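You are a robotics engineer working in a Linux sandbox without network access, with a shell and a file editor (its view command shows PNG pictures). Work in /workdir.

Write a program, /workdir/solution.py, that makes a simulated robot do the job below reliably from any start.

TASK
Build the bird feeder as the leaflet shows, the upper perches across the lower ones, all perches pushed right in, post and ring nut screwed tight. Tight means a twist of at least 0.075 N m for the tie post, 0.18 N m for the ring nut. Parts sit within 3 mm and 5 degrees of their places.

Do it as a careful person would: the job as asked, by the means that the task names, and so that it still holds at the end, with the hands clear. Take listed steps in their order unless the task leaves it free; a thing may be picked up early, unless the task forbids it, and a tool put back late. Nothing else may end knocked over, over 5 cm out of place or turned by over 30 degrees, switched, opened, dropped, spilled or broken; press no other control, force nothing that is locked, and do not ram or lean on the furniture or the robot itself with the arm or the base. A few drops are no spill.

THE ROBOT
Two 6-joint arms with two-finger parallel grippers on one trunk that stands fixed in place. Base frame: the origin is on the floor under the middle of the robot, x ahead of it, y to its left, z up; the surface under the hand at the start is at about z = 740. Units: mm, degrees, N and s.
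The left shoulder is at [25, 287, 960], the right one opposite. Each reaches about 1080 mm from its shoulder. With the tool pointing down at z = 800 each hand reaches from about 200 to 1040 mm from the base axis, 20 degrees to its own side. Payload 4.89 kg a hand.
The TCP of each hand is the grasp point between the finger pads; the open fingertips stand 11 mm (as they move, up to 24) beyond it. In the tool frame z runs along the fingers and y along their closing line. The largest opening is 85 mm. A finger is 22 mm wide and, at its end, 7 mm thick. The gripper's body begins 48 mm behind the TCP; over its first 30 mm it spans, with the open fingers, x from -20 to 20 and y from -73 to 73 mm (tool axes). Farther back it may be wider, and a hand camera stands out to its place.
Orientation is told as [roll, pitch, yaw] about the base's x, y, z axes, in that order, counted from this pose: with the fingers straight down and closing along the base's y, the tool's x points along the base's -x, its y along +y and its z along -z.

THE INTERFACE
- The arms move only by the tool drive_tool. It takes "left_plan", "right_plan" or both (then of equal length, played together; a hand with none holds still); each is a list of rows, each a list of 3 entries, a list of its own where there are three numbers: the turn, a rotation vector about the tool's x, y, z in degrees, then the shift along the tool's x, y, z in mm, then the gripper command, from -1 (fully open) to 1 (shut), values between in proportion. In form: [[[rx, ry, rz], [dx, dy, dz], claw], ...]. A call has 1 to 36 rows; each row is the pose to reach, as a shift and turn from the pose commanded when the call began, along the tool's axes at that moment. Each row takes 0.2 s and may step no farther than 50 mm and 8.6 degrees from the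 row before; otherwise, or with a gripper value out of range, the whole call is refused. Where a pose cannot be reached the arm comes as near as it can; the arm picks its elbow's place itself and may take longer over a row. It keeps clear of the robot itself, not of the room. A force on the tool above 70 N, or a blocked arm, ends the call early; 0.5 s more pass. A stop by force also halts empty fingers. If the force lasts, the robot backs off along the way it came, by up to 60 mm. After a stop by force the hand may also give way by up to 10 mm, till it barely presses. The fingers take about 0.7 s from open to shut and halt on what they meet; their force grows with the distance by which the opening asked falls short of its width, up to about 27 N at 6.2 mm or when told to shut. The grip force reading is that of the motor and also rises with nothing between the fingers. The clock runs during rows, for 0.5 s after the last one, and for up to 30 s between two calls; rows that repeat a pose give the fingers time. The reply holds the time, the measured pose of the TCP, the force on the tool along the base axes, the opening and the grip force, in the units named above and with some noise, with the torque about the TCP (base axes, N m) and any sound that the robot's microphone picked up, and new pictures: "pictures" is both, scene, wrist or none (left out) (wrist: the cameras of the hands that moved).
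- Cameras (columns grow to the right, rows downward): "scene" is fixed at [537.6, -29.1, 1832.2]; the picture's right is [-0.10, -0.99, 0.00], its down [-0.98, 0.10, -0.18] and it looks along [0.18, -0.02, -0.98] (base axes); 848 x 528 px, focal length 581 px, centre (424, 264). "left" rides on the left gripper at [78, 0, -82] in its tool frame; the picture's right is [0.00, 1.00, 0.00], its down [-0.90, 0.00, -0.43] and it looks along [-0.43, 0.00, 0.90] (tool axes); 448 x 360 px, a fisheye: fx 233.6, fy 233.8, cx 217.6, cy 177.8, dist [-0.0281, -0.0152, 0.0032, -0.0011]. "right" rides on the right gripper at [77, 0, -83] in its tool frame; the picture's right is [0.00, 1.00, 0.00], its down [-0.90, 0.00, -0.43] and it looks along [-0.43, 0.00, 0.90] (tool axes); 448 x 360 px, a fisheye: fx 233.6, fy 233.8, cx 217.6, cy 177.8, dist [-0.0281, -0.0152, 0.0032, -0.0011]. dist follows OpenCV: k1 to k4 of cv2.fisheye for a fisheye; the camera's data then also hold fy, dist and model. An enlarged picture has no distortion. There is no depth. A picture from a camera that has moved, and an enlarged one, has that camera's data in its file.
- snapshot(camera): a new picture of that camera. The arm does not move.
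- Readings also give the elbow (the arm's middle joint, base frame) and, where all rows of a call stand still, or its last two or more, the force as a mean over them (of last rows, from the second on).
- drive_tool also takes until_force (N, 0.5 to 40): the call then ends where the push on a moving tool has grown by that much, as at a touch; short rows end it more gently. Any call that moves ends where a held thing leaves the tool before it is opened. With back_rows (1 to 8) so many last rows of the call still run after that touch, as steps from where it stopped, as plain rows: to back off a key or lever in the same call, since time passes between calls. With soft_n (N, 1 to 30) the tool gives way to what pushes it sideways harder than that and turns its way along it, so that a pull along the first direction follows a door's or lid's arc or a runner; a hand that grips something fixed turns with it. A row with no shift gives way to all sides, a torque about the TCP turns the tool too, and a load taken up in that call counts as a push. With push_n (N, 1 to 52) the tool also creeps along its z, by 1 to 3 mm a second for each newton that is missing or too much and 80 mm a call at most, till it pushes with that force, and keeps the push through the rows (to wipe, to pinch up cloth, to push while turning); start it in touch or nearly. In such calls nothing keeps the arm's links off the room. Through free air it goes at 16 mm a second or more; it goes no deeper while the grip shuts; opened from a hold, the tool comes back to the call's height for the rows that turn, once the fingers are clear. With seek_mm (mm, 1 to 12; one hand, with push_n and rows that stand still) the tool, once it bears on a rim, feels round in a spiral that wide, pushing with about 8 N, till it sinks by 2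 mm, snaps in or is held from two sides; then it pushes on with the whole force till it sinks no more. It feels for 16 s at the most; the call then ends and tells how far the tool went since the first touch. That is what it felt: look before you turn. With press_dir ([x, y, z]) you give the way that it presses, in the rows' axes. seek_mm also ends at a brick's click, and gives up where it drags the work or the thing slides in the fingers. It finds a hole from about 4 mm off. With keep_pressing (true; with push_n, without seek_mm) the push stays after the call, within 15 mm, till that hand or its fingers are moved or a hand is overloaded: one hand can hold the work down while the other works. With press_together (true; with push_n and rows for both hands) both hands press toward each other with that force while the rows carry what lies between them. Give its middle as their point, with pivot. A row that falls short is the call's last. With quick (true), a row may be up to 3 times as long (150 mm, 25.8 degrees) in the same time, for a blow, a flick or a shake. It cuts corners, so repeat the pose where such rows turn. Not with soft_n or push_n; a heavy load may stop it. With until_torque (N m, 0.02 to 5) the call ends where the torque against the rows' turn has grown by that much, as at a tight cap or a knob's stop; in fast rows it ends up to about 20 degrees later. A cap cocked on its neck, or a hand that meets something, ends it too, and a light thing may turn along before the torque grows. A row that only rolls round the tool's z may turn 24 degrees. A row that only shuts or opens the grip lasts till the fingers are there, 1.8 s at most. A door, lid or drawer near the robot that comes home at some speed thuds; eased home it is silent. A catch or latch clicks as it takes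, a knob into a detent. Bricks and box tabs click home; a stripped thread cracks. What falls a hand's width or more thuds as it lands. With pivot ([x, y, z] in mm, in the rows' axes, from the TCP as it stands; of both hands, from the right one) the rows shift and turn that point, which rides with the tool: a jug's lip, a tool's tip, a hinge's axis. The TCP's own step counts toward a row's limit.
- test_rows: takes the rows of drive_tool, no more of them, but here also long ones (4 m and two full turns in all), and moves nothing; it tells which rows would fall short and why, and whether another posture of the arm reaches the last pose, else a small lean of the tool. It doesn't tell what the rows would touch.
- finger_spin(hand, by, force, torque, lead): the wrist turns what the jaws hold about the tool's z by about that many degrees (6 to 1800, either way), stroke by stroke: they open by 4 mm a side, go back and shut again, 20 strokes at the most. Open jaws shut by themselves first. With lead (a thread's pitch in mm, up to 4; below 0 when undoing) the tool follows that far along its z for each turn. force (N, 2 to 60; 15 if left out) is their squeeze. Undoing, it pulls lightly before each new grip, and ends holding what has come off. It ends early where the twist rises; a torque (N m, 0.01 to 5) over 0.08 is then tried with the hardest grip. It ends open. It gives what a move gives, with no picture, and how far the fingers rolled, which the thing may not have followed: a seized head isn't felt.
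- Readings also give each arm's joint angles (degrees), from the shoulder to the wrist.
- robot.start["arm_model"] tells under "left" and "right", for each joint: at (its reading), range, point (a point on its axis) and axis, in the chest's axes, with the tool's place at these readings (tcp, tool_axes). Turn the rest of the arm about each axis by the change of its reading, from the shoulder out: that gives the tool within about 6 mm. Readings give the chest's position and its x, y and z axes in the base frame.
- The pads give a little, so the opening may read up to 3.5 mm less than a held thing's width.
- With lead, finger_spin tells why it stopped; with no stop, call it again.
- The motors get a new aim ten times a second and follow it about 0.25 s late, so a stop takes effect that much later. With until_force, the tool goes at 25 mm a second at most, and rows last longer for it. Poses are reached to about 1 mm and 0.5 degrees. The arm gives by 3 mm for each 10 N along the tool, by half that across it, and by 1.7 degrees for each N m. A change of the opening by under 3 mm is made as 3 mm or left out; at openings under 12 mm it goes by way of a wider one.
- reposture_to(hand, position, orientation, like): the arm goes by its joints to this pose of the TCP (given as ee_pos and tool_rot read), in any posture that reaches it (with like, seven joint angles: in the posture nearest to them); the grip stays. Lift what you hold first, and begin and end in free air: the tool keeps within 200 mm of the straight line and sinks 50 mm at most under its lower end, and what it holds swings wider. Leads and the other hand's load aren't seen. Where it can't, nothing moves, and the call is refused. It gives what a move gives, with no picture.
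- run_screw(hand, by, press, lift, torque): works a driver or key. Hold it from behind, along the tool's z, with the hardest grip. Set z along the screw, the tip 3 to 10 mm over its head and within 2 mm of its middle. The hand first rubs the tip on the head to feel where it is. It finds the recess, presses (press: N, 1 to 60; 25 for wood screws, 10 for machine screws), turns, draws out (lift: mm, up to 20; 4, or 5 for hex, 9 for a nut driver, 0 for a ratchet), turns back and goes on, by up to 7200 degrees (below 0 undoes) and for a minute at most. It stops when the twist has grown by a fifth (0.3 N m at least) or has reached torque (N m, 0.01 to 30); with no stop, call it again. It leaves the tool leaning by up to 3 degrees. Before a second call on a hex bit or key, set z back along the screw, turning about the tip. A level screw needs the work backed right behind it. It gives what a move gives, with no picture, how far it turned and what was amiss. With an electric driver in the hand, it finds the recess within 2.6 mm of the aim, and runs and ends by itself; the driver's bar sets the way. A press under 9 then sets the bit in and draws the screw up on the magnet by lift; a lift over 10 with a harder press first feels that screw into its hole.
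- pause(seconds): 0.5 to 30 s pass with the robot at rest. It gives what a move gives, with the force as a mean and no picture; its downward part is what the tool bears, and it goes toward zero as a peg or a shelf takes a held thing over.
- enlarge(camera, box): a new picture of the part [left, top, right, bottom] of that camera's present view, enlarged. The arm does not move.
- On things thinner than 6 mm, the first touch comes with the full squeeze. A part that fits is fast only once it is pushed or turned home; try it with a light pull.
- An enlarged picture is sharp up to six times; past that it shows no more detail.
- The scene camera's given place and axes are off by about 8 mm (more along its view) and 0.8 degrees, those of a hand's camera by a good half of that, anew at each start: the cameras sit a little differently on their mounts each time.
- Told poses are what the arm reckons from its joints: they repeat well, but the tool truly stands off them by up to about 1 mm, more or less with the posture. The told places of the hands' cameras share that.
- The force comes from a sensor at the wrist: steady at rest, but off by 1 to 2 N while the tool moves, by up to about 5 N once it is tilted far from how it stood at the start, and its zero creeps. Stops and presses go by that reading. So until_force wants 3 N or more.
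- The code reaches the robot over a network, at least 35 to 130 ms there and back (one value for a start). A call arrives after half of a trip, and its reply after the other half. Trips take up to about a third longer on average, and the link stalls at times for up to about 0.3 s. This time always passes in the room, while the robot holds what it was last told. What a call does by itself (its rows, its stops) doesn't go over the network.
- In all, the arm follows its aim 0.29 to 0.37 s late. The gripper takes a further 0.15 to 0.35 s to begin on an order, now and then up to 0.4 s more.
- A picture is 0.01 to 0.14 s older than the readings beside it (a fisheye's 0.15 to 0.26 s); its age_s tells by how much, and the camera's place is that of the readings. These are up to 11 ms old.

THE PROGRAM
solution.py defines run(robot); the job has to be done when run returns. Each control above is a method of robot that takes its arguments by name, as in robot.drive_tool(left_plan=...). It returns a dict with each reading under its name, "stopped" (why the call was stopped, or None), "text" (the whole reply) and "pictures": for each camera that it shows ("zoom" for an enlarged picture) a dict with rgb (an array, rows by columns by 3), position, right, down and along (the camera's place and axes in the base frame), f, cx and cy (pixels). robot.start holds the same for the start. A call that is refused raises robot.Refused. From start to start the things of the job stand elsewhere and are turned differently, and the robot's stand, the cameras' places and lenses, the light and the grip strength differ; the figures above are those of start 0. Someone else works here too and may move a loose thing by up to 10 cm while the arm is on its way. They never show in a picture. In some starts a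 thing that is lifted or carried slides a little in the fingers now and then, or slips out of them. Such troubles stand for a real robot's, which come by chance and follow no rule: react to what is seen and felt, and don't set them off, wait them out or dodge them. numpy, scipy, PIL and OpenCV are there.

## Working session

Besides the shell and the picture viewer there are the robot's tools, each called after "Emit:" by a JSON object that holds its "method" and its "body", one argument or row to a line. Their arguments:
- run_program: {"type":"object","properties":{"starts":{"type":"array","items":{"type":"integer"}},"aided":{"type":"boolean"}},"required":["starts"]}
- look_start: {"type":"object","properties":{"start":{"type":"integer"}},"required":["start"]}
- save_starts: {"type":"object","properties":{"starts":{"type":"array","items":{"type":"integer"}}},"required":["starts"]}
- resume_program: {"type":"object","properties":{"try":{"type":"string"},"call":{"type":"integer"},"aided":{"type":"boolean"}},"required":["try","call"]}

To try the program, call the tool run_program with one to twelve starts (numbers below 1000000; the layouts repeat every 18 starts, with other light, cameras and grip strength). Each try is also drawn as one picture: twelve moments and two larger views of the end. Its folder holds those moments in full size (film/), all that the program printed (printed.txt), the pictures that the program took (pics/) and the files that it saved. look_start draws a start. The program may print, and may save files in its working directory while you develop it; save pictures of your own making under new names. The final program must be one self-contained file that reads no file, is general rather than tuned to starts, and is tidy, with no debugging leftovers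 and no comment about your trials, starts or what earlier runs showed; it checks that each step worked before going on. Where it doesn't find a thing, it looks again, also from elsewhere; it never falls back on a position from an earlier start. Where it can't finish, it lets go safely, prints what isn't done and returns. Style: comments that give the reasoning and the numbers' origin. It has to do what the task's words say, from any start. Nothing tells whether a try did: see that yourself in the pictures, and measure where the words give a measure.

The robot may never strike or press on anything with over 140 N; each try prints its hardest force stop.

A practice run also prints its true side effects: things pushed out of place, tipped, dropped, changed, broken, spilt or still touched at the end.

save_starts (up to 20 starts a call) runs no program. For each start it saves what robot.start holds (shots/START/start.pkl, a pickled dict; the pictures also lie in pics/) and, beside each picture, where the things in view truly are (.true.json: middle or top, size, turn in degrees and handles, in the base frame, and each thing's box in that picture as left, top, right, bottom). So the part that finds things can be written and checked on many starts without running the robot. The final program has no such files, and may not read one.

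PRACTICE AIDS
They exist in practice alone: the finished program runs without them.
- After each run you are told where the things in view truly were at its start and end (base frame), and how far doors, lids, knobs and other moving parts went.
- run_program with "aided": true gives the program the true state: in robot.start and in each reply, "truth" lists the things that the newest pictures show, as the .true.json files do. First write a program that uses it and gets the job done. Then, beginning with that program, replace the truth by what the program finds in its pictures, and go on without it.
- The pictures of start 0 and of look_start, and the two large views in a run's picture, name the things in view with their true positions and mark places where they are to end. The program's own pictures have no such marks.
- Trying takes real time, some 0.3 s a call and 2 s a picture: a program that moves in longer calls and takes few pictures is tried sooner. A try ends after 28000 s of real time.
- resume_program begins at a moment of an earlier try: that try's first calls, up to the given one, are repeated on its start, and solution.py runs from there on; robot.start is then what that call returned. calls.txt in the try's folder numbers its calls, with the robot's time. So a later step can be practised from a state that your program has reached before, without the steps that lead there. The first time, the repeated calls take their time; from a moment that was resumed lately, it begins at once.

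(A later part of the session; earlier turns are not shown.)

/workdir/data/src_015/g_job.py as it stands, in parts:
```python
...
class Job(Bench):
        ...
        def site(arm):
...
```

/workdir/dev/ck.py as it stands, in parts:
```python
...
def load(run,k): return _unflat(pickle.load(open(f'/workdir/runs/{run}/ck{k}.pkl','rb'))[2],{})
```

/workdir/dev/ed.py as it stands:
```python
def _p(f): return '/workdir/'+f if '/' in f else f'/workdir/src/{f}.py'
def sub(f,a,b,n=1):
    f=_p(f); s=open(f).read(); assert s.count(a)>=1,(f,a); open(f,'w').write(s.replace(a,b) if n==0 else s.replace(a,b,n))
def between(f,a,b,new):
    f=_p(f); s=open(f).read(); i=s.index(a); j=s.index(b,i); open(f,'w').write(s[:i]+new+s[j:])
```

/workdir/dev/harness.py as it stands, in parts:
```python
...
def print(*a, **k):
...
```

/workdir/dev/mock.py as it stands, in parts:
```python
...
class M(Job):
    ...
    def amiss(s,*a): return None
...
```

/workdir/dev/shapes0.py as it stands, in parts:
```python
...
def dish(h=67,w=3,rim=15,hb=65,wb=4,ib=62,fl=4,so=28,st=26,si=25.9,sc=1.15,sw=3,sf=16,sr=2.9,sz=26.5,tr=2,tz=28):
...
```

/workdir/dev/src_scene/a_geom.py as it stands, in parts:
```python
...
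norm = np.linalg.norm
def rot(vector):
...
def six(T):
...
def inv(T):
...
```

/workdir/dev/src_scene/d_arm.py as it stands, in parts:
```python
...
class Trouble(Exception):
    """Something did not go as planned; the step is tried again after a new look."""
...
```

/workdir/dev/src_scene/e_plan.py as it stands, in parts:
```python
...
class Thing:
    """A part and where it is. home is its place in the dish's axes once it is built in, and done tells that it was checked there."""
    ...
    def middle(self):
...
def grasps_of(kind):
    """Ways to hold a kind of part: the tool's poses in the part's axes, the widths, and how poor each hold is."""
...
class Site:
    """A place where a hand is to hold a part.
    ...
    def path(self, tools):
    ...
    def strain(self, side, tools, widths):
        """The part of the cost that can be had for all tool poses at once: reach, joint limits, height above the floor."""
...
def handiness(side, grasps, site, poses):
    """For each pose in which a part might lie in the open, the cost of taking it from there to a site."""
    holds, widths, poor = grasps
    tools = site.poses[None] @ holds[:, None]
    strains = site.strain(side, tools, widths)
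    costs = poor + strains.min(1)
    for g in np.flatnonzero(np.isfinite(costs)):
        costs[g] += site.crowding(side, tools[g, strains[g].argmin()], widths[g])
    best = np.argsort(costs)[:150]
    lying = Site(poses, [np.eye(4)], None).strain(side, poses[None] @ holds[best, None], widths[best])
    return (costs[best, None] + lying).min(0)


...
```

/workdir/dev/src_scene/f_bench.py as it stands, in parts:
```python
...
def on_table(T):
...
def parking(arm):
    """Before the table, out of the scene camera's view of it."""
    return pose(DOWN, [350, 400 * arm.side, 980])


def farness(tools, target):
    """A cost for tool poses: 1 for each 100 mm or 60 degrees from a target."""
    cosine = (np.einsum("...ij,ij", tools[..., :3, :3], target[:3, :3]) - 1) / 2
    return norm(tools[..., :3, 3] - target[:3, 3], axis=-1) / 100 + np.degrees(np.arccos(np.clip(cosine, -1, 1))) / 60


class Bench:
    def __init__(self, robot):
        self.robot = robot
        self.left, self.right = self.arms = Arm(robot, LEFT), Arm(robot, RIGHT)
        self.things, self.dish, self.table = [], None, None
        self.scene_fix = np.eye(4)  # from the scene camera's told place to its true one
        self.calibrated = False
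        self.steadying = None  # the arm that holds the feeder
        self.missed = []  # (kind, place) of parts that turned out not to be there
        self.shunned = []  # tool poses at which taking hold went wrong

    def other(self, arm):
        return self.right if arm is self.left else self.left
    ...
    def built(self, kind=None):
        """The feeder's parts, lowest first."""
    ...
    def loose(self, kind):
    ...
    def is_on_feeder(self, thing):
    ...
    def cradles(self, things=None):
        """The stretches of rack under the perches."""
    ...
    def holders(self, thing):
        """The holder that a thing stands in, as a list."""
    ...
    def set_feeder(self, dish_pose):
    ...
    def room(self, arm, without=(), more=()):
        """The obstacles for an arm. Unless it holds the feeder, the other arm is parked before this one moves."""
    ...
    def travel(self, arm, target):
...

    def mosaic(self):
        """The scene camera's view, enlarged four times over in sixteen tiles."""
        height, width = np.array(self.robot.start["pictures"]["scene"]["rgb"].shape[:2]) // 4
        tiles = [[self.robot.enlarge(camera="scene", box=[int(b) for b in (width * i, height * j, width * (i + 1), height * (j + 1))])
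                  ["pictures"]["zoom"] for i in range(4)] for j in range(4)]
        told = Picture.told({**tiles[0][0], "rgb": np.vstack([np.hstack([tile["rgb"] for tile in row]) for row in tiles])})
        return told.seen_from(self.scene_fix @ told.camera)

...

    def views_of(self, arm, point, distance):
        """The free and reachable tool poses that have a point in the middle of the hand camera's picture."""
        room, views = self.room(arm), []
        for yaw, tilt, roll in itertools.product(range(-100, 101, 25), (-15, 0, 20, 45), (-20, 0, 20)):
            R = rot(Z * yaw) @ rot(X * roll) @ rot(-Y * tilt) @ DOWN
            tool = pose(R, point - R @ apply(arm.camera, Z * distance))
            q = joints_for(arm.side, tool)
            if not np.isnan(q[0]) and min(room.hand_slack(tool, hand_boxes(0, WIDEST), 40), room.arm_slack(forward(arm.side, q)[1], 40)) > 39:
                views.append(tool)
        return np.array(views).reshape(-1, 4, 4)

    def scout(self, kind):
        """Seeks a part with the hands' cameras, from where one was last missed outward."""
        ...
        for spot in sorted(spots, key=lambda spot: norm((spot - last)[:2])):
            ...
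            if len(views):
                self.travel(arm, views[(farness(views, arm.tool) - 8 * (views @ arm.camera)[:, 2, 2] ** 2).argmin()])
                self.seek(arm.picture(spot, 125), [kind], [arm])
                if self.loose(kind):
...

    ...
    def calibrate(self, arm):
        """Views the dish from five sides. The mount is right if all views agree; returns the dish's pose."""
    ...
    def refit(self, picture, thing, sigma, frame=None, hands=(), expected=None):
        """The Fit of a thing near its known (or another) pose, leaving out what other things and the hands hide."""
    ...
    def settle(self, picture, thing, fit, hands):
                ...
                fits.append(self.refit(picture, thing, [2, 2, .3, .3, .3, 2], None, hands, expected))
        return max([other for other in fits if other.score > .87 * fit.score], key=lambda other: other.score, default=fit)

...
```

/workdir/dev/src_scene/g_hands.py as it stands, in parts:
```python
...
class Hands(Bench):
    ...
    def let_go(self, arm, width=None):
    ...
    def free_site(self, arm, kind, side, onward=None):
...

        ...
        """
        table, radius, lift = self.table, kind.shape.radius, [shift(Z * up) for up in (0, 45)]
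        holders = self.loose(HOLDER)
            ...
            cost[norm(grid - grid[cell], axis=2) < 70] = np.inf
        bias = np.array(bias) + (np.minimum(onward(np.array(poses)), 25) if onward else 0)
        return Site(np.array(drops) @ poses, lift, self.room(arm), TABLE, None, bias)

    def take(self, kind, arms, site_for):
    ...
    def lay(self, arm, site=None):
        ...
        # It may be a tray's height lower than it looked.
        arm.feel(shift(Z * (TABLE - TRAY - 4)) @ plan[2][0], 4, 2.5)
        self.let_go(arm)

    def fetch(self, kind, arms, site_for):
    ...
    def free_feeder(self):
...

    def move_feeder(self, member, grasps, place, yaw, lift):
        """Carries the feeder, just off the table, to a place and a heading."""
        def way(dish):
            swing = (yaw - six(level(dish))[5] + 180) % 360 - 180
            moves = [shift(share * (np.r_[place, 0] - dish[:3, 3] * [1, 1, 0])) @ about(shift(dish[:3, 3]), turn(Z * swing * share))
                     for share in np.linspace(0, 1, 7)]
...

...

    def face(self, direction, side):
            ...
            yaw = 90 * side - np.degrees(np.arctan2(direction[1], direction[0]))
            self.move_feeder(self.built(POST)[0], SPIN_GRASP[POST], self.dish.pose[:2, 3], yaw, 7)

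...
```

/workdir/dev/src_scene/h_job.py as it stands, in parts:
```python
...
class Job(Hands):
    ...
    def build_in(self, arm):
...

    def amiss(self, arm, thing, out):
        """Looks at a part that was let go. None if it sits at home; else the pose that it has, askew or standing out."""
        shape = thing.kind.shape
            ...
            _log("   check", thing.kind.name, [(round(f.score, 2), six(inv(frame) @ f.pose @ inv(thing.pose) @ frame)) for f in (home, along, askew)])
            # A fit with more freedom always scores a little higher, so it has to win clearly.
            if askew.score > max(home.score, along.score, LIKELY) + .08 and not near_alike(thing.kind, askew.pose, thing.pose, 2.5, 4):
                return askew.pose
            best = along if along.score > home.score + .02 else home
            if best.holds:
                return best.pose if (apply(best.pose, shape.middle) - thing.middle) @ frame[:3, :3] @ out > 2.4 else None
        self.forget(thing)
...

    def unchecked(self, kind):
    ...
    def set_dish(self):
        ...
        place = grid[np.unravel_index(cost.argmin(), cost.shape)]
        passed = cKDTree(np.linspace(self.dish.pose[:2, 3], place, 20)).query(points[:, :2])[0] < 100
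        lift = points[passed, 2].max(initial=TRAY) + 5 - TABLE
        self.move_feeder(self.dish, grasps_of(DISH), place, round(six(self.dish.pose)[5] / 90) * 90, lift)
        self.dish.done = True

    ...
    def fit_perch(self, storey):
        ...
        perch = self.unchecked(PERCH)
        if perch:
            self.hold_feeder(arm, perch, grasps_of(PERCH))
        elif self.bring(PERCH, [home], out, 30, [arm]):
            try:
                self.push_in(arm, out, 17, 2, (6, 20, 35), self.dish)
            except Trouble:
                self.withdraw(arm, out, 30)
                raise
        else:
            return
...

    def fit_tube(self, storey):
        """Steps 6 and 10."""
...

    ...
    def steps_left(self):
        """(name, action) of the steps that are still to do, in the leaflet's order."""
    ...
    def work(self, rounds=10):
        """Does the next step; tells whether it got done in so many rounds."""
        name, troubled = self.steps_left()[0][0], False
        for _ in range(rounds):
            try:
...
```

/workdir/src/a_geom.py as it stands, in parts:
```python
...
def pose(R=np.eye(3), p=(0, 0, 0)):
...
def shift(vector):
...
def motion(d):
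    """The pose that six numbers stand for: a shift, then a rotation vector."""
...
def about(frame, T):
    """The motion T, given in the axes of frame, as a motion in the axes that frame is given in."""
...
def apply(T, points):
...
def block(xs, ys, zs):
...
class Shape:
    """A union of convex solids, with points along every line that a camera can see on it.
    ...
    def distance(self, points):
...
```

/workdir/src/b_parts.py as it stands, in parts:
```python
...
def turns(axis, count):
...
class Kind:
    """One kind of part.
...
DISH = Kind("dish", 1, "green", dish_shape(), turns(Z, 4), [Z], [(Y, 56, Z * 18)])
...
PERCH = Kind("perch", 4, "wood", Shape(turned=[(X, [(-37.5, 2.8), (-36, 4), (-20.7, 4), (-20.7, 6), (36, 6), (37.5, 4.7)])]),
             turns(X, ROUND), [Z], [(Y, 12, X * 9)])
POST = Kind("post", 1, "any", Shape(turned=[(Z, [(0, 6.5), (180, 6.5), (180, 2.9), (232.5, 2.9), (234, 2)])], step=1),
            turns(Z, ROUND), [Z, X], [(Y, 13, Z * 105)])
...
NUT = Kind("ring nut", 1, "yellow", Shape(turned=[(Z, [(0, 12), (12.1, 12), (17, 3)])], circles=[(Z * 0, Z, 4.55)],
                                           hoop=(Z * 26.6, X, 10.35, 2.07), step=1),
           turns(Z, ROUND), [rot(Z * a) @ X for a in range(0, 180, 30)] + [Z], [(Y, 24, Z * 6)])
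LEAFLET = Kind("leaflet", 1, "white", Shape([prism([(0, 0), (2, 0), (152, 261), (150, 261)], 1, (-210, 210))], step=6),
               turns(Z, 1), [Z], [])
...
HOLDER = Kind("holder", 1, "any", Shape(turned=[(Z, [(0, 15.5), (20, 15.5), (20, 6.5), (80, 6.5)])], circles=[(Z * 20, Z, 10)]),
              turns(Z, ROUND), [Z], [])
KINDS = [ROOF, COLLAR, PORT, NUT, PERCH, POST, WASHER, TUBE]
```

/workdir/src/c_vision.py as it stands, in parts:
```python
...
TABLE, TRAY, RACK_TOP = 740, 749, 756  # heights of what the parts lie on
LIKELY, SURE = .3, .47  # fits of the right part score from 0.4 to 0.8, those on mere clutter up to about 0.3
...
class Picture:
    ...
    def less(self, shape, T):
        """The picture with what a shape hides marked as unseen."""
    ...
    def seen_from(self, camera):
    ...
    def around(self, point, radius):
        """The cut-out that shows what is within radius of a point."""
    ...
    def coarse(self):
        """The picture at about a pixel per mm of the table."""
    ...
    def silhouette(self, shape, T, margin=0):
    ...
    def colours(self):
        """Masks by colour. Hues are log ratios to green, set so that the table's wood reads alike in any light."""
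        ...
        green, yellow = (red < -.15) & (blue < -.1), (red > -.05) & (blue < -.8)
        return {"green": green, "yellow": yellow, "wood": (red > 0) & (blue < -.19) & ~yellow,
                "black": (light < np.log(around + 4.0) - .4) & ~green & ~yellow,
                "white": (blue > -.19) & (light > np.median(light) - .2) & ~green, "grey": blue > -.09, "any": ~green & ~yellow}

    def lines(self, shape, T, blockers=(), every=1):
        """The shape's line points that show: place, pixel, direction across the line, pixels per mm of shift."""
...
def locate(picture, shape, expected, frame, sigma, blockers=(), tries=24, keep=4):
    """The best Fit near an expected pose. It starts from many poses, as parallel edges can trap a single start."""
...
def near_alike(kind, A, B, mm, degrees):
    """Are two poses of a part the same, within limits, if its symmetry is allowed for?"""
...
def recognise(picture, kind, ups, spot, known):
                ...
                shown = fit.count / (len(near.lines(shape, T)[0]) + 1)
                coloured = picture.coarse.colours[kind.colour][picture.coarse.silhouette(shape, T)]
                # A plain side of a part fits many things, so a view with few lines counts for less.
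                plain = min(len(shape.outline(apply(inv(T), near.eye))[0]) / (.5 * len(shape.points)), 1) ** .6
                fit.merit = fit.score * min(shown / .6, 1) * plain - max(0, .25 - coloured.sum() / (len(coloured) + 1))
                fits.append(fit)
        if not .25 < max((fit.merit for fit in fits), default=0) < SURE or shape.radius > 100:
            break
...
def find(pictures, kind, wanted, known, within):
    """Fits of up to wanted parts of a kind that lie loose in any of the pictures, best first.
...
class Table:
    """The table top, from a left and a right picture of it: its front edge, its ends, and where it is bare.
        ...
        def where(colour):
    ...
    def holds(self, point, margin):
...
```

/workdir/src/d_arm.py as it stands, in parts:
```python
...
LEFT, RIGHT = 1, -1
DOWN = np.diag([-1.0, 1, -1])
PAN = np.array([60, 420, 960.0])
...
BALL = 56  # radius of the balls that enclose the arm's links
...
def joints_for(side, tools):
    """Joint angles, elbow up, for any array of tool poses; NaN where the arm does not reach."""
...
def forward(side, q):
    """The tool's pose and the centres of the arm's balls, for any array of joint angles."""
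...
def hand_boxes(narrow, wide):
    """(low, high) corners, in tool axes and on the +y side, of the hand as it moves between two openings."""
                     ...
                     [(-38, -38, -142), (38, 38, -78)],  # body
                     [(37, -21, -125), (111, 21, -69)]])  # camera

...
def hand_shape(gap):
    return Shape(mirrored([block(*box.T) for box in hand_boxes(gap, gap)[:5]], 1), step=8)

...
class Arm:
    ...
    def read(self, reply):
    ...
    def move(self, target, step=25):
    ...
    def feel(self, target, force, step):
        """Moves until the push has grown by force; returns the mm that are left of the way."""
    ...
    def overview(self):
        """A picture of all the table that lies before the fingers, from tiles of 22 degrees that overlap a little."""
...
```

View /workdir/pics/m.png

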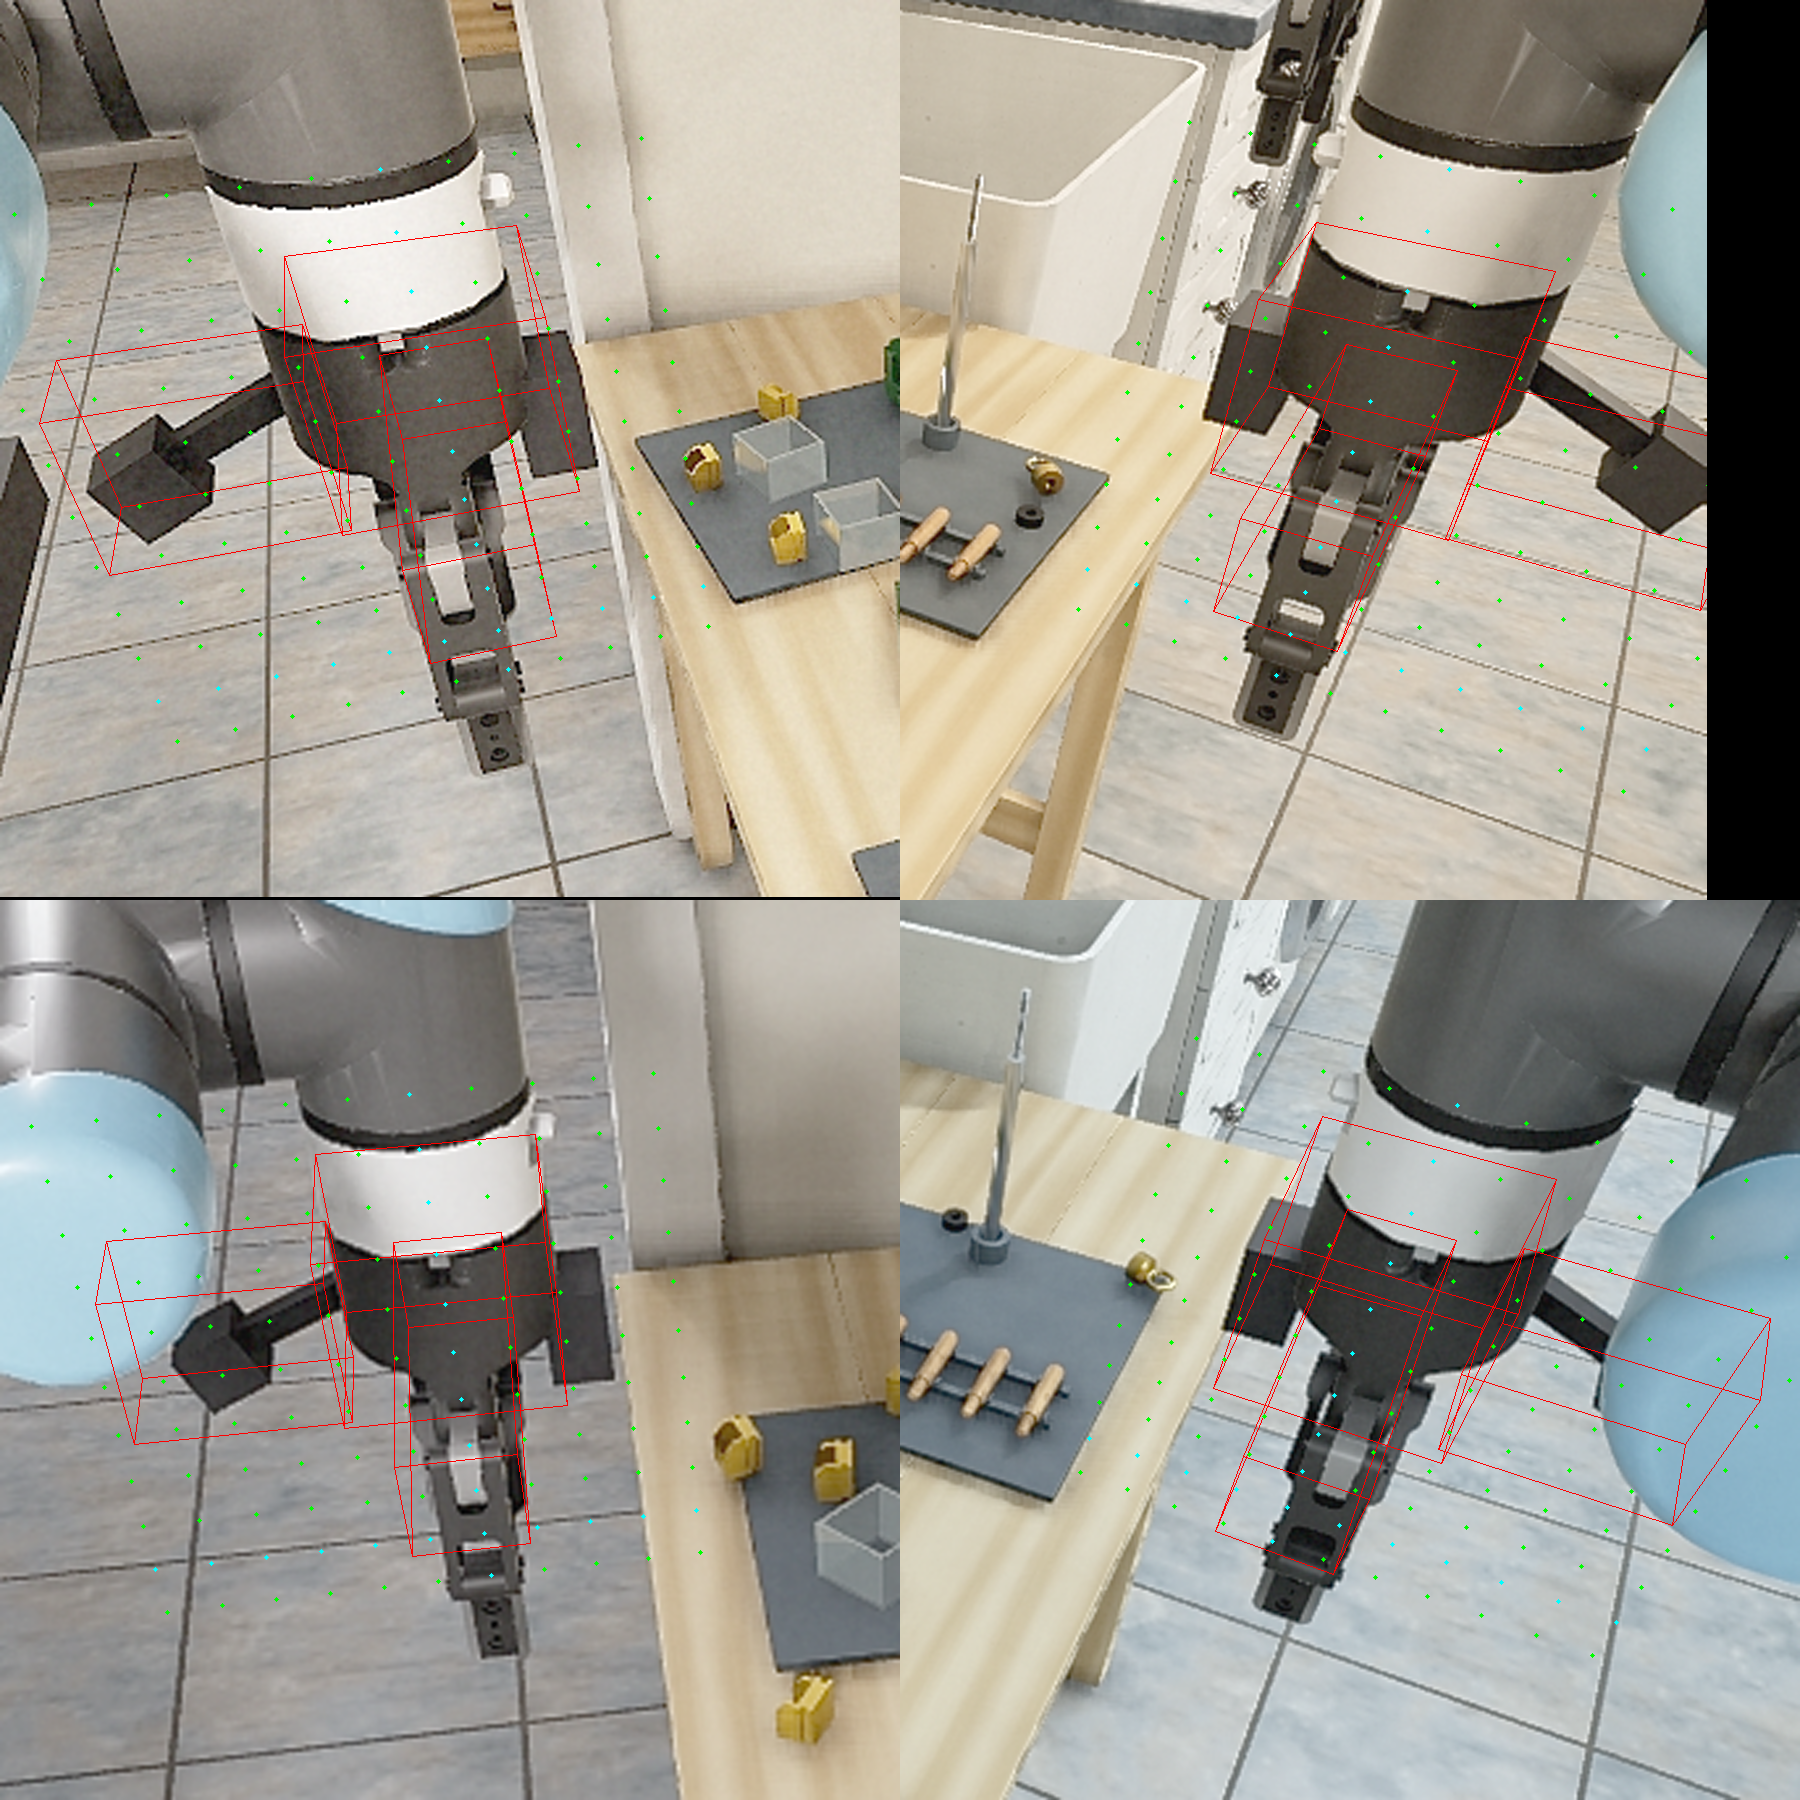

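```bash
cd /workdir; cat > /tmp/e2.py <<'E'
exec(open('dev/ed.py').read())
C,D,E,F,G,H='c_vision','d_arm','e_plan','f_bench','g_hands','h_job'
sub(D,'''                     [(37, -21, -125), (111, 21, -69)]])  # camera''','''                     [(-59, -20, -126), (-37, 20, -78)],  # block at its back
                     [(37, -21, -125), (111, 21, -69)]])  # camera''')
sub(D,'hand_boxes(gap, gap)[:5]','hand_boxes(gap, gap)[:6]')
sub(C,'''        return {"green": green, "yellow": yellow, "wood": (red > 0) & (blue < -.19) & ~yellow,
                "black": (light < np.log(around + 4.0) - .4) & ~green & ~yellow,
                "white": (blue > -.19) & (light > np.median(light) - .2) & ~green, "grey": blue > -.09, "any": ~green & ~yellow}
''','''        masks = {"green": green, "yellow": yellow, "wood": (red > 0) & (blue < -.19) & ~yellow,
                 "black": (light < np.log(around + 4.0) - .4) & ~green & ~yellow,
                 "white": (blue > -.19) & (light > np.median(light) - .2) & ~green, "grey": blue > -.09, "any": ~green & ~yellow}
        return {name: mask & self.seen for name, mask in masks.items()}

    def coloured(self, kind, T, known):
        """The shares that have a part's colour: of its silhouette, and of a rim round that, less what is known."""
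        inner, outer = (self.silhouette(kind.shape, T, margin) for margin in (0, 8))
        for other, at in known:
            outer &= ~self.silhouette(other, at, 2)
        return [self.colours[kind.colour][area].sum() / (area.sum() + 1) for area in (inner, outer & ~inner)]
''')
sub(C,'''                coloured = picture.coarse.colours[kind.colour][picture.coarse.silhouette(shape, T)]
''','''                filled, spilt = picture.coarse.coloured(kind, T, known)
''')
sub(C,'''                fit.merit = fit.score * min(shown / .6, 1) * plain - max(0, .25 - coloured.sum() / (len(coloured) + 1))
''','''                fit.merit = fit.score * min(shown / .6, 1) * plain - max(0, .25 - filled)
                # The dark green parts' inner edges hardly show, but their colour is theirs alone.
                fit.merit += .3 * (filled - spilt - .4) * (kind.colour == "green")
''')
sub(C,"shape.radius > 100:","shape.radius > 90:")
# ---- bench
sub(F,'''    """Before the table, out of the scene camera's view of it."""''','''    """Before the table, out of the other arm's way."""''')
sub(F,'''        self.scene_fix = np.eye(4)  # from the scene camera's told place to its true one
        self.calibrated = False
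''','''        self.calibrated, self.surveys = False, 0
''')
sub(F,'''        self.shunned = []  # tool poses at which taking hold went wrong
''','''        self.shunned = []  # tool poses at which taking hold went wrong
        self.laid = []  # poses in which the present step's part has been laid down
''')
between(F,'    def mosaic(self):','    def views_of(','''    def overviews(self):
        """A picture from each hand, held high over its half of the table; from another place each time.

        The scene camera is not used: it may look so flatly that the parts hide each other.
        """
        pictures, R = [], rot(-Y * 8) @ DOWN  # leaning out, so that the fingers do not hide the far parts
        for arm in self.arms:
            eye = np.array([660 + 50 * (self.surveys % 2), arm.side * (240 - 90 * (self.surveys // 2 % 2)), 1220])
            tool = pose(R, eye - R @ arm.camera[:3, 3])
            if self.table:
                self.travel(arm, tool)
            else:
                arm.move(tool, 40)  # from where the hands start this is upward, above all that stands on the table
            pictures.append(arm.overview())
        self.surveys += 1
        return pictures

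    def take_stock(self, pictures, kinds):
        self.table = Table(pictures)
        self.things = [self.dish, Thing(LEAFLET, self.table.leaflet)]
        self.seek(pictures, kinds)

    def first_look(self):
        """Finds the dish and the tall things, learns how the hands' cameras really sit, and then finds the rest."""
        pictures = self.overviews()
        tools, mounts = [arm.tool for arm in self.arms], [arm.mount for arm in self.arms]
        fits = find(pictures, DISH, 1, [], Table(pictures).holds)
        if not fits:
            raise Trouble("the dish is not to be seen")
        self.dish = Thing(DISH, on_table(fits[0].pose))
        self.dish.home = np.eye(4)
        self.take_stock(pictures, [POST])
        left, right = (self.calibrate(arm) for arm in self.arms)
        apart = six(inv(left) @ right)
        if norm(apart) > 4:
            raise Trouble("the two hands' cameras disagree about the dish")
        self.dish.pose = on_table(left @ motion(apart / 2))
        self.take_stock([picture.seen_from(picture.camera @ about(inv(arm.camera), inv(mount) @ arm.mount))
                         for picture, arm, mount in zip(pictures, self.arms, mounts)], KINDS)
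        self.calibrated = True
        if any(len(self.loose(kind)) < kind.count for kind in KINDS):
            self.survey()

    def seek(self, pictures, kinds, patience=2):
        """Looks for those parts of the given kinds that are not accounted for; not where patience others proved false."""
        def within(kind, point, margin):
            misled = sum(other is kind and norm((place - point)[:2]) < 15 for other, place in self.missed)
            return self.table.holds(point, margin) and misled < patience

        for kind in kinds:
            for sought in (HOLDER, POST) if kind is POST else (kind,):
                wanted = kind.count - sum(thing.kind is kind for thing in self.things)
                known = [(thing.kind.shape, thing.pose) for thing in self.things + self.cradles()]
                for fit in find(pictures, sought, wanted, known, partial(within, kind)) if wanted else ():
                    self.things += [Thing(kind, fit.pose)] + [Thing(HOLDER, fit.pose)] * (sought is HOLDER)

    def survey(self):
        """Looks over the table again: keeps what is where it was, and seeks the rest."""
        pictures = self.overviews()
        members = [(thing.kind.shape, thing.home) for thing in self.built() if not thing.kind.shape.clear]
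        feeder, at = Kind("feeder", 1, "green", Shape(members=members), turns(Z, 1), [Z], []), self.dish.pose
        fits = [locate(picture, feeder.shape, at, shift(at[:3, 3]), [5, 5, 2, .2, .2, 3], tries=10, keep=2) for picture in pictures]
        if not any(fit.holds for fit in fits):
            fits += find(pictures, feeder, 1, [], self.table.holds)
        fit = max(fits, key=lambda fit: fit.score)
        if fit.score < .2:
            raise Trouble("the feeder is not to be seen")
        self.set_feeder(on_table(fit.pose))
        for thing in [thing for kind in KINDS for thing in self.loose(kind) if not self.is_on_feeder(thing)]:
            seen = (self.holders(thing) + [thing])[0]
            for picture in sorted(pictures, key=lambda picture: norm(picture.eye - seen.middle)):
                near = picture.around(seen.middle, seen.kind.shape.radius + 25)
                fit = self.refit(near, seen, [3, 3, 3, 2, 2, 2])
                if fit.score > LIKELY + .06:
                    thing.pose = seen.pose = fit.pose
                elif fit.count > .5 * len(near.lines(seen.kind.shape, seen.pose)[0]):
                    self.things = [other for other in self.things if other not in (thing, seen)]
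                else:
                    continue  # something else hides it from this side
                break
        self.seek(pictures, KINDS)

''')
sub(F,"self.seek(arm.picture(spot, 125), [kind], [arm])","self.seek([arm.picture(spot, 125).less(*arm.hand)], [kind], 3)")
sub(F,'''        return max([other for other in fits if other.score > .87 * fit.score], key=lambda other: other.score, default=fit)''',
'''        # A perch has few lines, and fits well at any distance.
        least = fit.score * (.7 if thing.kind is PERCH else .87)
        return max([other for other in fits if other.score > least], key=lambda other: other.score, default=fit)''')
sub(F,"        tools, mounts = [arm.tool for arm in self.arms], [arm.mount for arm in self.arms]\n","        mounts = [arm.mount for arm in self.arms]\n")
E
python3 /tmp/e2.py; grep -n "seen_from(about" src/d_arm.py; grep -n "table.xs" src/*.py
```

```text
199:        return told.seen_from(about(self.tool, self.mount) @ told.camera)
src/g_hands.py:80:        grid = block(table.xs, table.ys, (0,)).reshape(len(table.xs), -1, 3)
src/h_job.py:181:        grid = block(table.xs, table.ys, (0,))[:, :2].reshape(len(table.xs), -1, 2)
```

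```bash
cd /workdir; cat > /tmp/e3.py <<'E'
exec(open('dev/ed.py').read())
C,D,E,F,G,H='c_vision','d_arm','e_plan','f_bench','g_hands','h_job'
sub(F,"        mounts = [arm.mount for arm in self.arms]\n","")
sub(F,'''        self.take_stock([picture.seen_from(picture.camera @ about(inv(arm.camera), inv(mount) @ arm.mount))
                         for picture, arm, mount in zip(pictures, self.arms, mounts)], KINDS)
''','''        self.take_stock(self.overviews(), KINDS)
''')
sub(F,"        self.things, self.dish, self.table = [], None, None\n","        self.things, self.dish, self.table = [], None, None\n        self.place = None  # where on the table the feeder is built\n")
sub(G,"        grid = block(table.xs, table.ys, (0,)).reshape(len(table.xs), -1, 3)\n","")
sub(G,"table, radius, lift = self.table, kind.shape.radius,","table, grid, radius, lift = self.table, self.table.grid, kind.shape.radius,")
sub(G,'''        bias = np.array(bias) + (np.minimum(onward(np.array(poses)), 25) if onward else 0)
        return Site(np.array(drops) @ poses, lift, self.room(arm), TABLE, None, bias)
''','''        poses = np.array(poses)
        bias = np.array(bias) + (np.minimum(onward(poses), 25) if onward else 0)
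        # If it is laid down once more, the way it lay before did not serve.
        bias += sum(5 * (farness(poses, pose(T[:3, :3] @ S[:3, :3]), np.inf) < .8) for T in self.laid for S in kind.alike[:4])
        return Site(np.array(drops) @ poses, lift, self.room(arm), TABLE, None, bias)
''')
sub(F,'''def farness(tools, target):
    """A cost for tool poses: 1 for each 100 mm or 60 degrees from a target."""''','''def farness(tools, target, mm=100):
    """A cost for poses: 1 for so many mm, and 1 for 60 degrees, from a target."""''')
sub(F,"axis=-1) / 100 + np.degrees","axis=-1) / mm + np.degrees")
sub(G,'''        arm.feel(shift(Z * (TABLE - TRAY - 4)) @ plan[2][0], 4, 2.5)
''','''        arm.feel(shift(Z * (TABLE - TRAY - 4)) @ plan[2][0], 4, 2.5)
        self.laid.append(arm.load.pose)
''')
sub(H,'''        name, troubled = self.steps_left()[0][0], False
''','''        name, troubled, self.laid = self.steps_left()[0][0], False, []
''')
sub(E,'''    lying = Site(poses, [np.eye(4)], None).strain(side, poses[None] @ holds[best, None], widths[best])
    return (costs[best, None] + lying).min(0)
''','''    tools, lying = poses[None] @ holds[best, None], Site(poses, [np.eye(4)], None)
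    strains = lying.strain(side, tools, widths[best])
    able = np.isfinite(strains)
    balls = forward(side, joints_for(side, lying.path(tools[able])))[1]
    strains[able] += np.where(np.minimum(balls[..., 2] - TRAY, site.room.wall - balls[..., 1]).min((1, 2)) > BALL + 12, 0, np.inf)
    return (costs[best, None] + strains).min(0)
''')
sub(G,"self.move_feeder(self.built(POST)[0], SPIN_GRASP[POST], self.dish.pose[:2, 3], yaw, 7)","self.move_feeder(self.built(POST)[0], SPIN_GRASP[POST], yaw, 7)")
sub(G,'''    def move_feeder(self, member, grasps, place, yaw, lift):
        """Carries the feeder, just off the table, to a place and a heading."""''','''    def move_feeder(self, member, grasps, yaw, lift):
        """Carries the feeder, just off the table, to its place (or back there, as pushes shift it) and to a heading."""''')
sub(G,"np.r_[place, 0]","np.r_[self.place, 0]")
between(H,"        grid = block(table.xs","        passed = ",'''        grid = table.grid[..., :2]
        own = np.abs(apply(inv(self.dish.pose), table.grid)[..., :2]).max(2) < 80
        before = table.front - grid[..., 0]
        # Its corners sweep a circle of 95 mm when it is turned, which may stand out over the table's edge.
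        free = cv2.distanceTransform(((table.bare | own | (before > -10)) & (before < 22)).astype(np.uint8), cv2.DIST_L2, 5) * 4
        apart = cKDTree(points[::5, :2]).query(grid, distance_upper_bound=160)[0]
        cost = 8 * np.maximum(105 - np.minimum(free, apart), 0) + .1 * norm(grid - self.dish.pose[:2, 3], axis=2)
        # Parts that are left beside it need room for a finger, and what slips near it should not fall off the table.
        cost += 1.5 * np.maximum(140 - apart, 0) + .5 * np.maximum(130 + before, 0)
        # The right hand has to reach over the finished feeder to spin the nut, which it does up to 838 mm out.
        left, right = (norm(grid - PAN[:2] * [1, side], axis=2) for side in (LEFT, RIGHT))
        cost += np.maximum(np.maximum(left, right + 20), 780) + 10 * np.maximum(right - 815, 0)
        place = self.place = grid[np.unravel_index(cost.argmin(), cost.shape)]
''')
sub(H,"self.move_feeder(self.dish, grasps_of(DISH), place, round","self.move_feeder(self.dish, grasps_of(DISH), round")
sub(H,'''    def amiss(self, arm, thing, out):
        """Looks at a part that was let go. None if it sits at home; else the pose that it has, askew or standing out."""''',
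'''    def amiss(self, arm, thing, out, limit=2.4):
        """Looks at a part that was let go. None if it sits at home; else its pose, askew or more than limit mm out."""''')
sub(H,'''            # A fit with more freedom always scores a little higher, so it has to win clearly.
            if askew.score > max(home.score, along.score, LIKELY) + .08 and not near_alike(thing.kind, askew.pose, thing.pose, 2.5, 4):
                return askew.pose
''','''            # A fit with more freedom always scores a little higher, so it has to win clearly. A perch cannot sit askew.
            if askew.score > max(home.score, along.score, LIKELY) + .08 and thing.kind is not PERCH:
                if not near_alike(thing.kind, askew.pose, thing.pose, 2.5, 4):
                    return askew.pose
''')
sub(H,"@ out > 2.4 else None","@ out > limit else None")
between(H,"        if perch:\n            self.let_go(arm)","    def fit_tube",'''        if perch:
            self.let_go(arm)
        else:
            self.build_in(arm)
        self.free_feeder()
        # Seen aslant, its sag in the hole passes for up to 3 mm of length, so that the firmer push counts for more.
        self.unchecked(PERCH).done = self.amiss(arm, self.unchecked(PERCH), out, 5 if perch else 2.4) is None

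''')
E
python3 /tmp/e3.py; cat dev/mock.py | head -80; cd dev; python3 o2.py
```

```text
"""planning only: a kinematic robot and perfect looks"""
from lab import *
import traceback, lab
lab._log=lambda *a:None
K={k.name:k for k in KINDS}; K['holder']=POST
class Rob:
    class Refused(Exception): pass
    def __init__(s,n):
        s.start=pickle.load(open(f'../shots/{n}/start.pkl','rb')); s.rep={k:v for k,v in s.start.items() if k!='pictures'}; s.rows=0; s.calls=0
    def drive_tool(s,**kw):
        nm='left' if 'left_plan' in kw else 'right'; sd=1 if nm=='left' else -1; s.calls+=1
        T0=pose(Rotation.from_euler('xyz',s.rep[nm+'_tool_rot'],degrees=True).as_matrix()@DOWN,s.rep[nm+'_ee_pos']); P=T0
        for r,d,c in kw[nm+'_plan']:
            T=T0@pose(rot(r),d); D=six(inv(P)@T); s.rows+=1
            assert norm(D[:3])<=50 and norm(D[3:])<=8.6,D
            P=T
            if np.isnan(joints_for(sd,T)[0]): s.out=getattr(s,'out',0)+1
        if kw.get('until_force') and s.job:
            a=s.job.left if sd==1 else s.job.right
            if a.load and a.load.home is None:
                low=apply(T@a.hold,a.load.kind.shape.corners)[:,2].min()
                if low<746: T=shift(Z*(746-low))@T
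        g=(1-c)*42.5
        s.rep.update({nm+'_ee_pos':T[:3,3],nm+'_tool_rot':Rotation.from_matrix(T[:3,:3]@DOWN).as_euler('xyz',degrees=True),nm+'_finger_gap':g if g>0 else s.w[nm],'stopped':None})
        return dict(s.rep)
    def finger_spin(s,**k): return {**s.rep,"stopped":"torque asked for","text":""}
class M(Job):
    def first_look(s):
        for arm in s.arms: arm.move(parking(arm),40)
        F=pickle.load(open(f'../data/found{s.n}.pkl','rb')); s.things=[Thing(K[nm],T) for nm,T in F]
        s.things+=[Thing(HOLDER,T) for nm,T in F if nm=='holder']
        s.dish=s.things[0]; s.dish.pose=level(s.dish.pose); s.dish.pose[2,3]=740; s.dish.home=np.eye(4)
        s.table=Table(scene(s.n).seen_from(pickle.load(open('../data/poses.pkl','rb'))[s.n][0]),s.dish.middle)
        s.calibrated=True
    def amiss(s,*a): return None
    def scout(s,kind): raise Trouble('missing')
    def look_at_part(s,*a): pass
    def look_at_feeder(s,*a): return True
    def look_at_load(s,*a): pass
    def close_on(s,arm,tool,width): s.robot.w[arm.name]=width; Job.close_on(s,arm,tool,width)
_choose=choose; last=[None]
def choose(side,grasps,sites,limit=np.inf):
    p=_choose(side,grasps,sites,limit)
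    if p: costs.append(('LR'[side<0],p[0],len(sites),[round(angle(T[:3,2],-Z)) for T in p[2]]))
    return p
import lab; lab.choose=choose
import builtins
for n in map(int,sys.argv[1:]):
    r=Rob(n); r.w={}; j=M(r); j.n=n; r.job=j; line=[]; t00=time.time()
    for _ in range(30):
        if not j.steps_left(): break
        name,step=j.steps_left()[0]
        costs=[]; t0=time.time(); pr=builtins.print; builtins.print=lambda *a,**k:None
        try: step()
        except Trouble as e: line.append(f'{name}: {e}'); break
        finally: builtins.print=pr
        c=[x for x in costs if x[2]==2][-1:] or costs[-1:]
        w=max([x[1] for x in costs if x[2]==1],default=0)
        if c: line.append(f"{name[:3]}{c[0][0]}{c[0][1]:.0f}/{w:.0f}@{'>'.join(map(str,c[0][3]))}"+(f'({time.time()-t0:.0f}s)' if time.time()-t0>12 else ''))
    print(n,j.dish.pose[:2,3].round(),*line,f'calls {r.calls} rows {r.rows} out {getattr(r,"out",0)} {time.time()-t00:.0f}s',flush=True)
676.0 648.0 -636.0 [1109.03  -61.74  740.      0.      0.     -5.  ] 0.3868536949157715
dish [(np.float64(0.62), [855.0, 9.0, 760.0])] 0.4
roof [(np.float64(0.66), [1005.0, -324.0, 763.0])] 0.3
collar [(np.float64(0.58), [1006.0, 145.0, 776.0]), (np.float64(0.35), [967.0, 358.0, 784.0])] 18.3
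port [(np.float64(0.69), [760.0, 193.0, 768.0]), (np.float64(0.6), [759.0, 394.0, 770.0]), (np.float64(0.54), [921.0, 273.0, 770.0]), (np.float64(0.42), [804.0, 106.0, 761.0])] 37.9
ring nut [(np.float64(0.47), [777.0, -352.0, 757.0])] 1.2
perch [(np.float64(0.7), [904.0, -210.0, 759.0]), (np.float64(0.7), [777.0, -208.0, 759.0]), (np.float64(0.7), [862.0, -209.0, 758.0]), (np.float64(0.67), [819.0, -209.0, 759.0])] 1.9
post [(np.float64(0.65), [872.0, -369.0, 789.0])] 0.4
washer [(np.float64(0.55), [764.0, -292.0, 749.0])] 0.4
tube [(np.float64(0.45), [868.0, 347.0, 776.0]), (np.float64(0.32), [753.0, 319.0, 770.0])] 7.2
584.0 580.0 -684.0 [981.86  -7.68 740.     0.     0.    -1.  ] 0.3765449523925781
dish [(np.float64(0.7), [754.0, -72.0, 756.0])] 0.4
roof [(np.float64(0.66), [953.0, -378.0, 763.0])] 0.4
collar [(np.float64(0.49), [870.0, 240.0, 776.0]), (np.float64(0.47), [887.0, 324.0, 776.0])] 20.9
port [(np.float64(0.71), [801.0, 179.0, 759.0]), (np.float64(0.61), [647.0, 181.0, 758.0]), (np.float64(0.54), [787.0, 103.0, 765.0]), (np.float64(0.48), [753.0, 339.0, 757.0])] 5.3
ring nut [(np.float64(0.48), [671.0, -380.0, 757.0])] 1.2
perch [(np.float64(0.72), [675.0, -269.0, 763.0]), (np.float64(0.72), [801.0, -277.0, 762.0]), (np.float64(0.71), [759.0, -275.0, 762.0]), (np.float64(0.69), [717.0, -272.0, 762.0])] 2.1
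post [(np.float64(0.55), [765.0, -435.0, 789.0])] 0.4
washer [(np.float64(0.6), [667.0, -459.0, 751.0])] 0.4
tube [(np.float64(0.56), [676.0, 248.0, 763.0]), (np.float64(0.53), [707.0, 96.0, 773.0])] 1.6
```

```bash
cd /workdir; cat > dev/first.py <<'E'
"""first.py RUNPREFIX : what the first look found, against the layout's truth"""
from ck import *
NM={'seed dish':'dish','port collar':'collar','feeding port':'port','perch':'perch','seed tube':'tube','feeder roof':'roof','rain washer':'washer','tie post':'post'}
for d in sorted(glob.glob(f'/workdir/runs/{sys.argv[1]}*')):
    r=os.path.basename(d); n=int(r.split('start')[1])
    if not os.path.exists(d+'/ck1.pkl'): print(r,'no ck1'); continue
    j=load(r,1); T=json.load(open(f'/workdir/shots/{n%18}/pics/000_scene.true.json'))['things']; out=[]
    for t in T:
        e=min([norm((x.middle-t['centre'])[:2]) for x in j.things if x.kind.name==NM[t['name']]],default=999)
        if e>4: out.append(f"{NM[t['name']]}@{t['centre'][:2]} off {e:.0f}")
    lf=[x for x in j.things if x.kind is LEAFLET][0]
    print(r,n%18,'table',j.table.front,j.table.wall,j.table.end,'leaf',six(lf.pose)[[0,1,5]].round(),'nut',[x.middle.round() for x in j.loose(NUT)],'surveys',j.surveys,out)
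E
python3 build.py dev last=2
```

```text
(no output)
```

Emit:
{"method": "run_program", "body": {
  "starts": [57,135,100],
  "aided": true
}}

```text
start 57: the program ran to its end; ended at 137 s after 101 calls; force stops 0; side effects: none; picture: runs/026_start57/film.png
truly, at the start (base frame, mm): seed dish middle [805.0, 1.0, 754.0], turned -91.0 degrees; port collar middle [926.0, 395.0, 776.0], turned 50.0 degrees; feeding port middle [686.0, 369.0, 763.0], turned -108.0 degrees; perch middle [667.0, -194.0, 762.0], turned -84.0 degrees; feeding port middle [755.0, 207.0, 763.0], turned -26.0 degrees; perch middle [709.0, -190.0, 762.0], turned -84.0 degrees; seed tube middle [744.0, 306.0, 769.0], turned -94.0 degrees; port collar middle [932.0, 210.0, 777.0], turned -13.0 degrees; feeding port middle [642.0, 290.0, 763.0], turned 81.0 degrees; perch middle [751.0, -185.0, 762.0], turned -84.0 degrees; feeding port middle [671.0, 410.0, 763.0], turned 92.0 degrees; perch middle [793.0, -181.0, 762.0], turned -84.0 degrees; seed tube middle [662.0, 127.0, 760.0], turned -171.0 degrees; feeder roof middle [911.0, -270.0, 767.0], turned -160.0 degrees; rain washer middle [717.0, -332.0, 753.0], turned 76.0 degrees; tie post middle [784.0, -342.0, 866.0], turned -84.0 degrees
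truly, at the end (base frame, mm): seed dish middle [755.0, 1.0, 754.0], turned -90.0 degrees; port collar middle [926.0, 395.0, 776.0], turned 50.0 degrees; feeding port middle [686.0, 369.0, 763.0], turned -108.0 degrees; perch middle [667.0, -194.0, 762.0], turned -84.0 degrees; feeding port middle [755.0, 207.0, 763.0], turned -26.0 degrees; perch middle [709.0, -190.0, 762.0], turned -84.0 degrees; seed tube middle [744.0, 306.0, 769.0], turned -94.0 degrees; port collar middle [932.0, 210.0, 777.0], turned -13.0 degrees; feeding port middle [642.0, 290.0, 763.0], turned 81.0 degrees; perch middle [751.0, -185.0, 762.0], turned -84.0 degrees; feeding port middle [671.0, 410.0, 763.0], turned 92.0 degrees; perch middle [793.0, -181.0, 762.0], turned -84.0 degrees; seed tube middle [662.0, 127.0, 760.0], turned -171.0 degrees; feeder roof middle [911.0, -270.0, 767.0], turned -160.0 degrees; rain washer middle [717.0, -332.0, 753.0], turned 76.0 degrees; tie post middle [784.0, -342.0, 866.0], turned -84.0 degrees

start 135: the program ran to its end; ended at 148 s after 101 calls; force stops 0; side effects: none; picture: runs/026_start135/film.png
truly, at the start (base frame, mm): seed dish middle [854.0, 10.0, 754.0], turned -118.0 degrees; port collar middle [962.0, 358.0, 781.0], turned -90.0 degrees; feeding port middle [757.0, 395.0, 763.0], turned 144.0 degrees; perch middle [779.0, -212.0, 762.0], turned -92.0 degrees; feeding port middle [759.0, 194.0, 763.0], turned -17.0 degrees; perch middle [821.0, -214.0, 762.0], turned -92.0 degrees; seed tube middle [745.0, 318.0, 769.0], turned -99.0 degrees; port collar middle [1011.0, 142.0, 776.0], turned 51.0 degrees; feeding port middle [919.0, 274.0, 763.0], turned 47.0 degrees; perch middle [863.0, -215.0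, 762.0], turned -92.0 degrees; feeding port middle [798.0, 110.0, 755.0], turned 14.0 degrees; perch middle [905.0, -216.0, 762.0], turned -92.0 degrees; seed tube middle [866.0, 348.0, 769.0], turned -110.0 degrees; feeder roof middle [1006.0, -330.0, 767.0], turned 81.0 degrees; rain washer middle [765.0, -296.0, 753.0], turned -154.0 degrees; tie post middle [875.0, -375.0, 866.0], turned -92.0 degrees
truly, at the end (base frame, mm): seed dish middle [764.0, -27.0, 754.0], turned -90.0 degrees; port collar middle [962.0, 358.0, 781.0], turned -90.0 degrees; feeding port middle [757.0, 395.0, 763.0], turned 144.0 degrees; perch middle [779.0, -212.0, 762.0], turned -92.0 degrees; feeding port middle [759.0, 194.0, 763.0], turned -17.0 degrees; perch middle [821.0, -214.0, 762.0], turned -92.0 degrees; seed tube middle [745.0, 318.0, 769.0], turned -99.0 degrees; port collar middle [1011.0, 142.0, 776.0], turned 51.0 degrees; feeding port middle [919.0, 274.0, 763.0], turned 47.0 degrees; perch middle [863.0, -215.0, 762.0], turned -92.0 degrees; feeding port middle [798.0, 110.0, 755.0], turned 14.0 degrees; perch middle [905.0, -216.0, 762.0], turned -92.0 degrees; seed tube middle [866.0, 348.0, 769.0], turned -110.0 degrees; feeder roof middle [1006.0, -330.0, 767.0], turned 81.0 degrees; rain washer middle [765.0, -296.0, 753.0], turned -154.0 degrees; tie post middle [875.0, -375.0, 866.0], turned -92.0 degrees

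start 100: the program ran to its end; ended at 249 s after 188 calls; force stops 0; side effects: none; picture: runs/026_start100/film.png
truly, at the start (base frame, mm): seed dish middle [818.0, -130.0, 754.0], turned -53.0 degrees; port collar middle [895.0, 174.0, 781.0], turned 74.0 degrees; feeding port middle [694.0, 82.0, 763.0], turned -6.0 degrees; perch middle [726.0, -340.0, 762.0], turned -87.0 degrees; feeding port middle [736.0, 154.0, 763.0], turned 146.0 degrees; perch middle [768.0, -338.0, 762.0], turned -87.0 degrees; seed tube middle [808.0, 295.0, 769.0], turned 32.0 degrees; port collar middle [958.0, 21.0, 776.0], turned 177.0 degrees; feeding port middle [796.0, 186.0, 763.0], turned 46.0 degrees; perch middle [810.0, -336.0, 762.0], turned -87.0 degrees; feeding port middle [720.0, 7.0, 752.0], turned 74.0 degrees; perch middle [852.0, -334.0, 762.0], turned -87.0 degrees; seed tube middle [805.0, 32.0, 768.0], turned -46.0 degrees; feeder roof middle [929.0, -452.0, 767.0], turned -87.0 degrees; rain washer middle [759.0, -430.0, 753.0], turned -140.0 degrees; tie post middle [833.0, -495.0, 866.0], turned -87.0 degrees
truly, at the end (base frame, mm): seed dish middle [714.0, -148.0, 754.0], turned -90.0 degrees; port collar middle [895.0, 174.0, 781.0], turned 74.0 degrees; feeding port middle [694.0, 82.0, 763.0], turned -6.0 degrees; perch middle [726.0, -340.0, 762.0], turned -87.0 degrees; feeding port middle [736.0, 154.0, 763.0], turned 146.0 degrees; perch middle [768.0, -338.0, 762.0], turned -87.0 degrees; seed tube middle [808.0, 295.0, 769.0], turned 32.0 degrees; port collar middle [958.0, 21.0, 776.0], turned 177.0 degrees; feeding port middle [796.0, 186.0, 763.0], turned 46.0 degrees; perch middle [810.0, -336.0, 762.0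], turned -87.0 degrees; feeding port middle [720.0, 7.0, 752.0], turned 74.0 degrees; perch middle [852.0, -334.0, 762.0], turned -87.0 degrees; seed tube middle [805.0, 32.0, 768.0], turned -46.0 degrees; feeder roof middle [929.0, -452.0, 767.0], turned -87.0 degrees; rain washer middle [759.0, -430.0, 753.0], turned -140.0 degrees; tie post middle [833.0, -495.0, 866.0], turned -87.0 degrees
first look: the left arm was stopped on its way (fell short)
first look: the left arm was stopped on its way (fell short)
first look: the left arm was stopped on its way (fell short)
```

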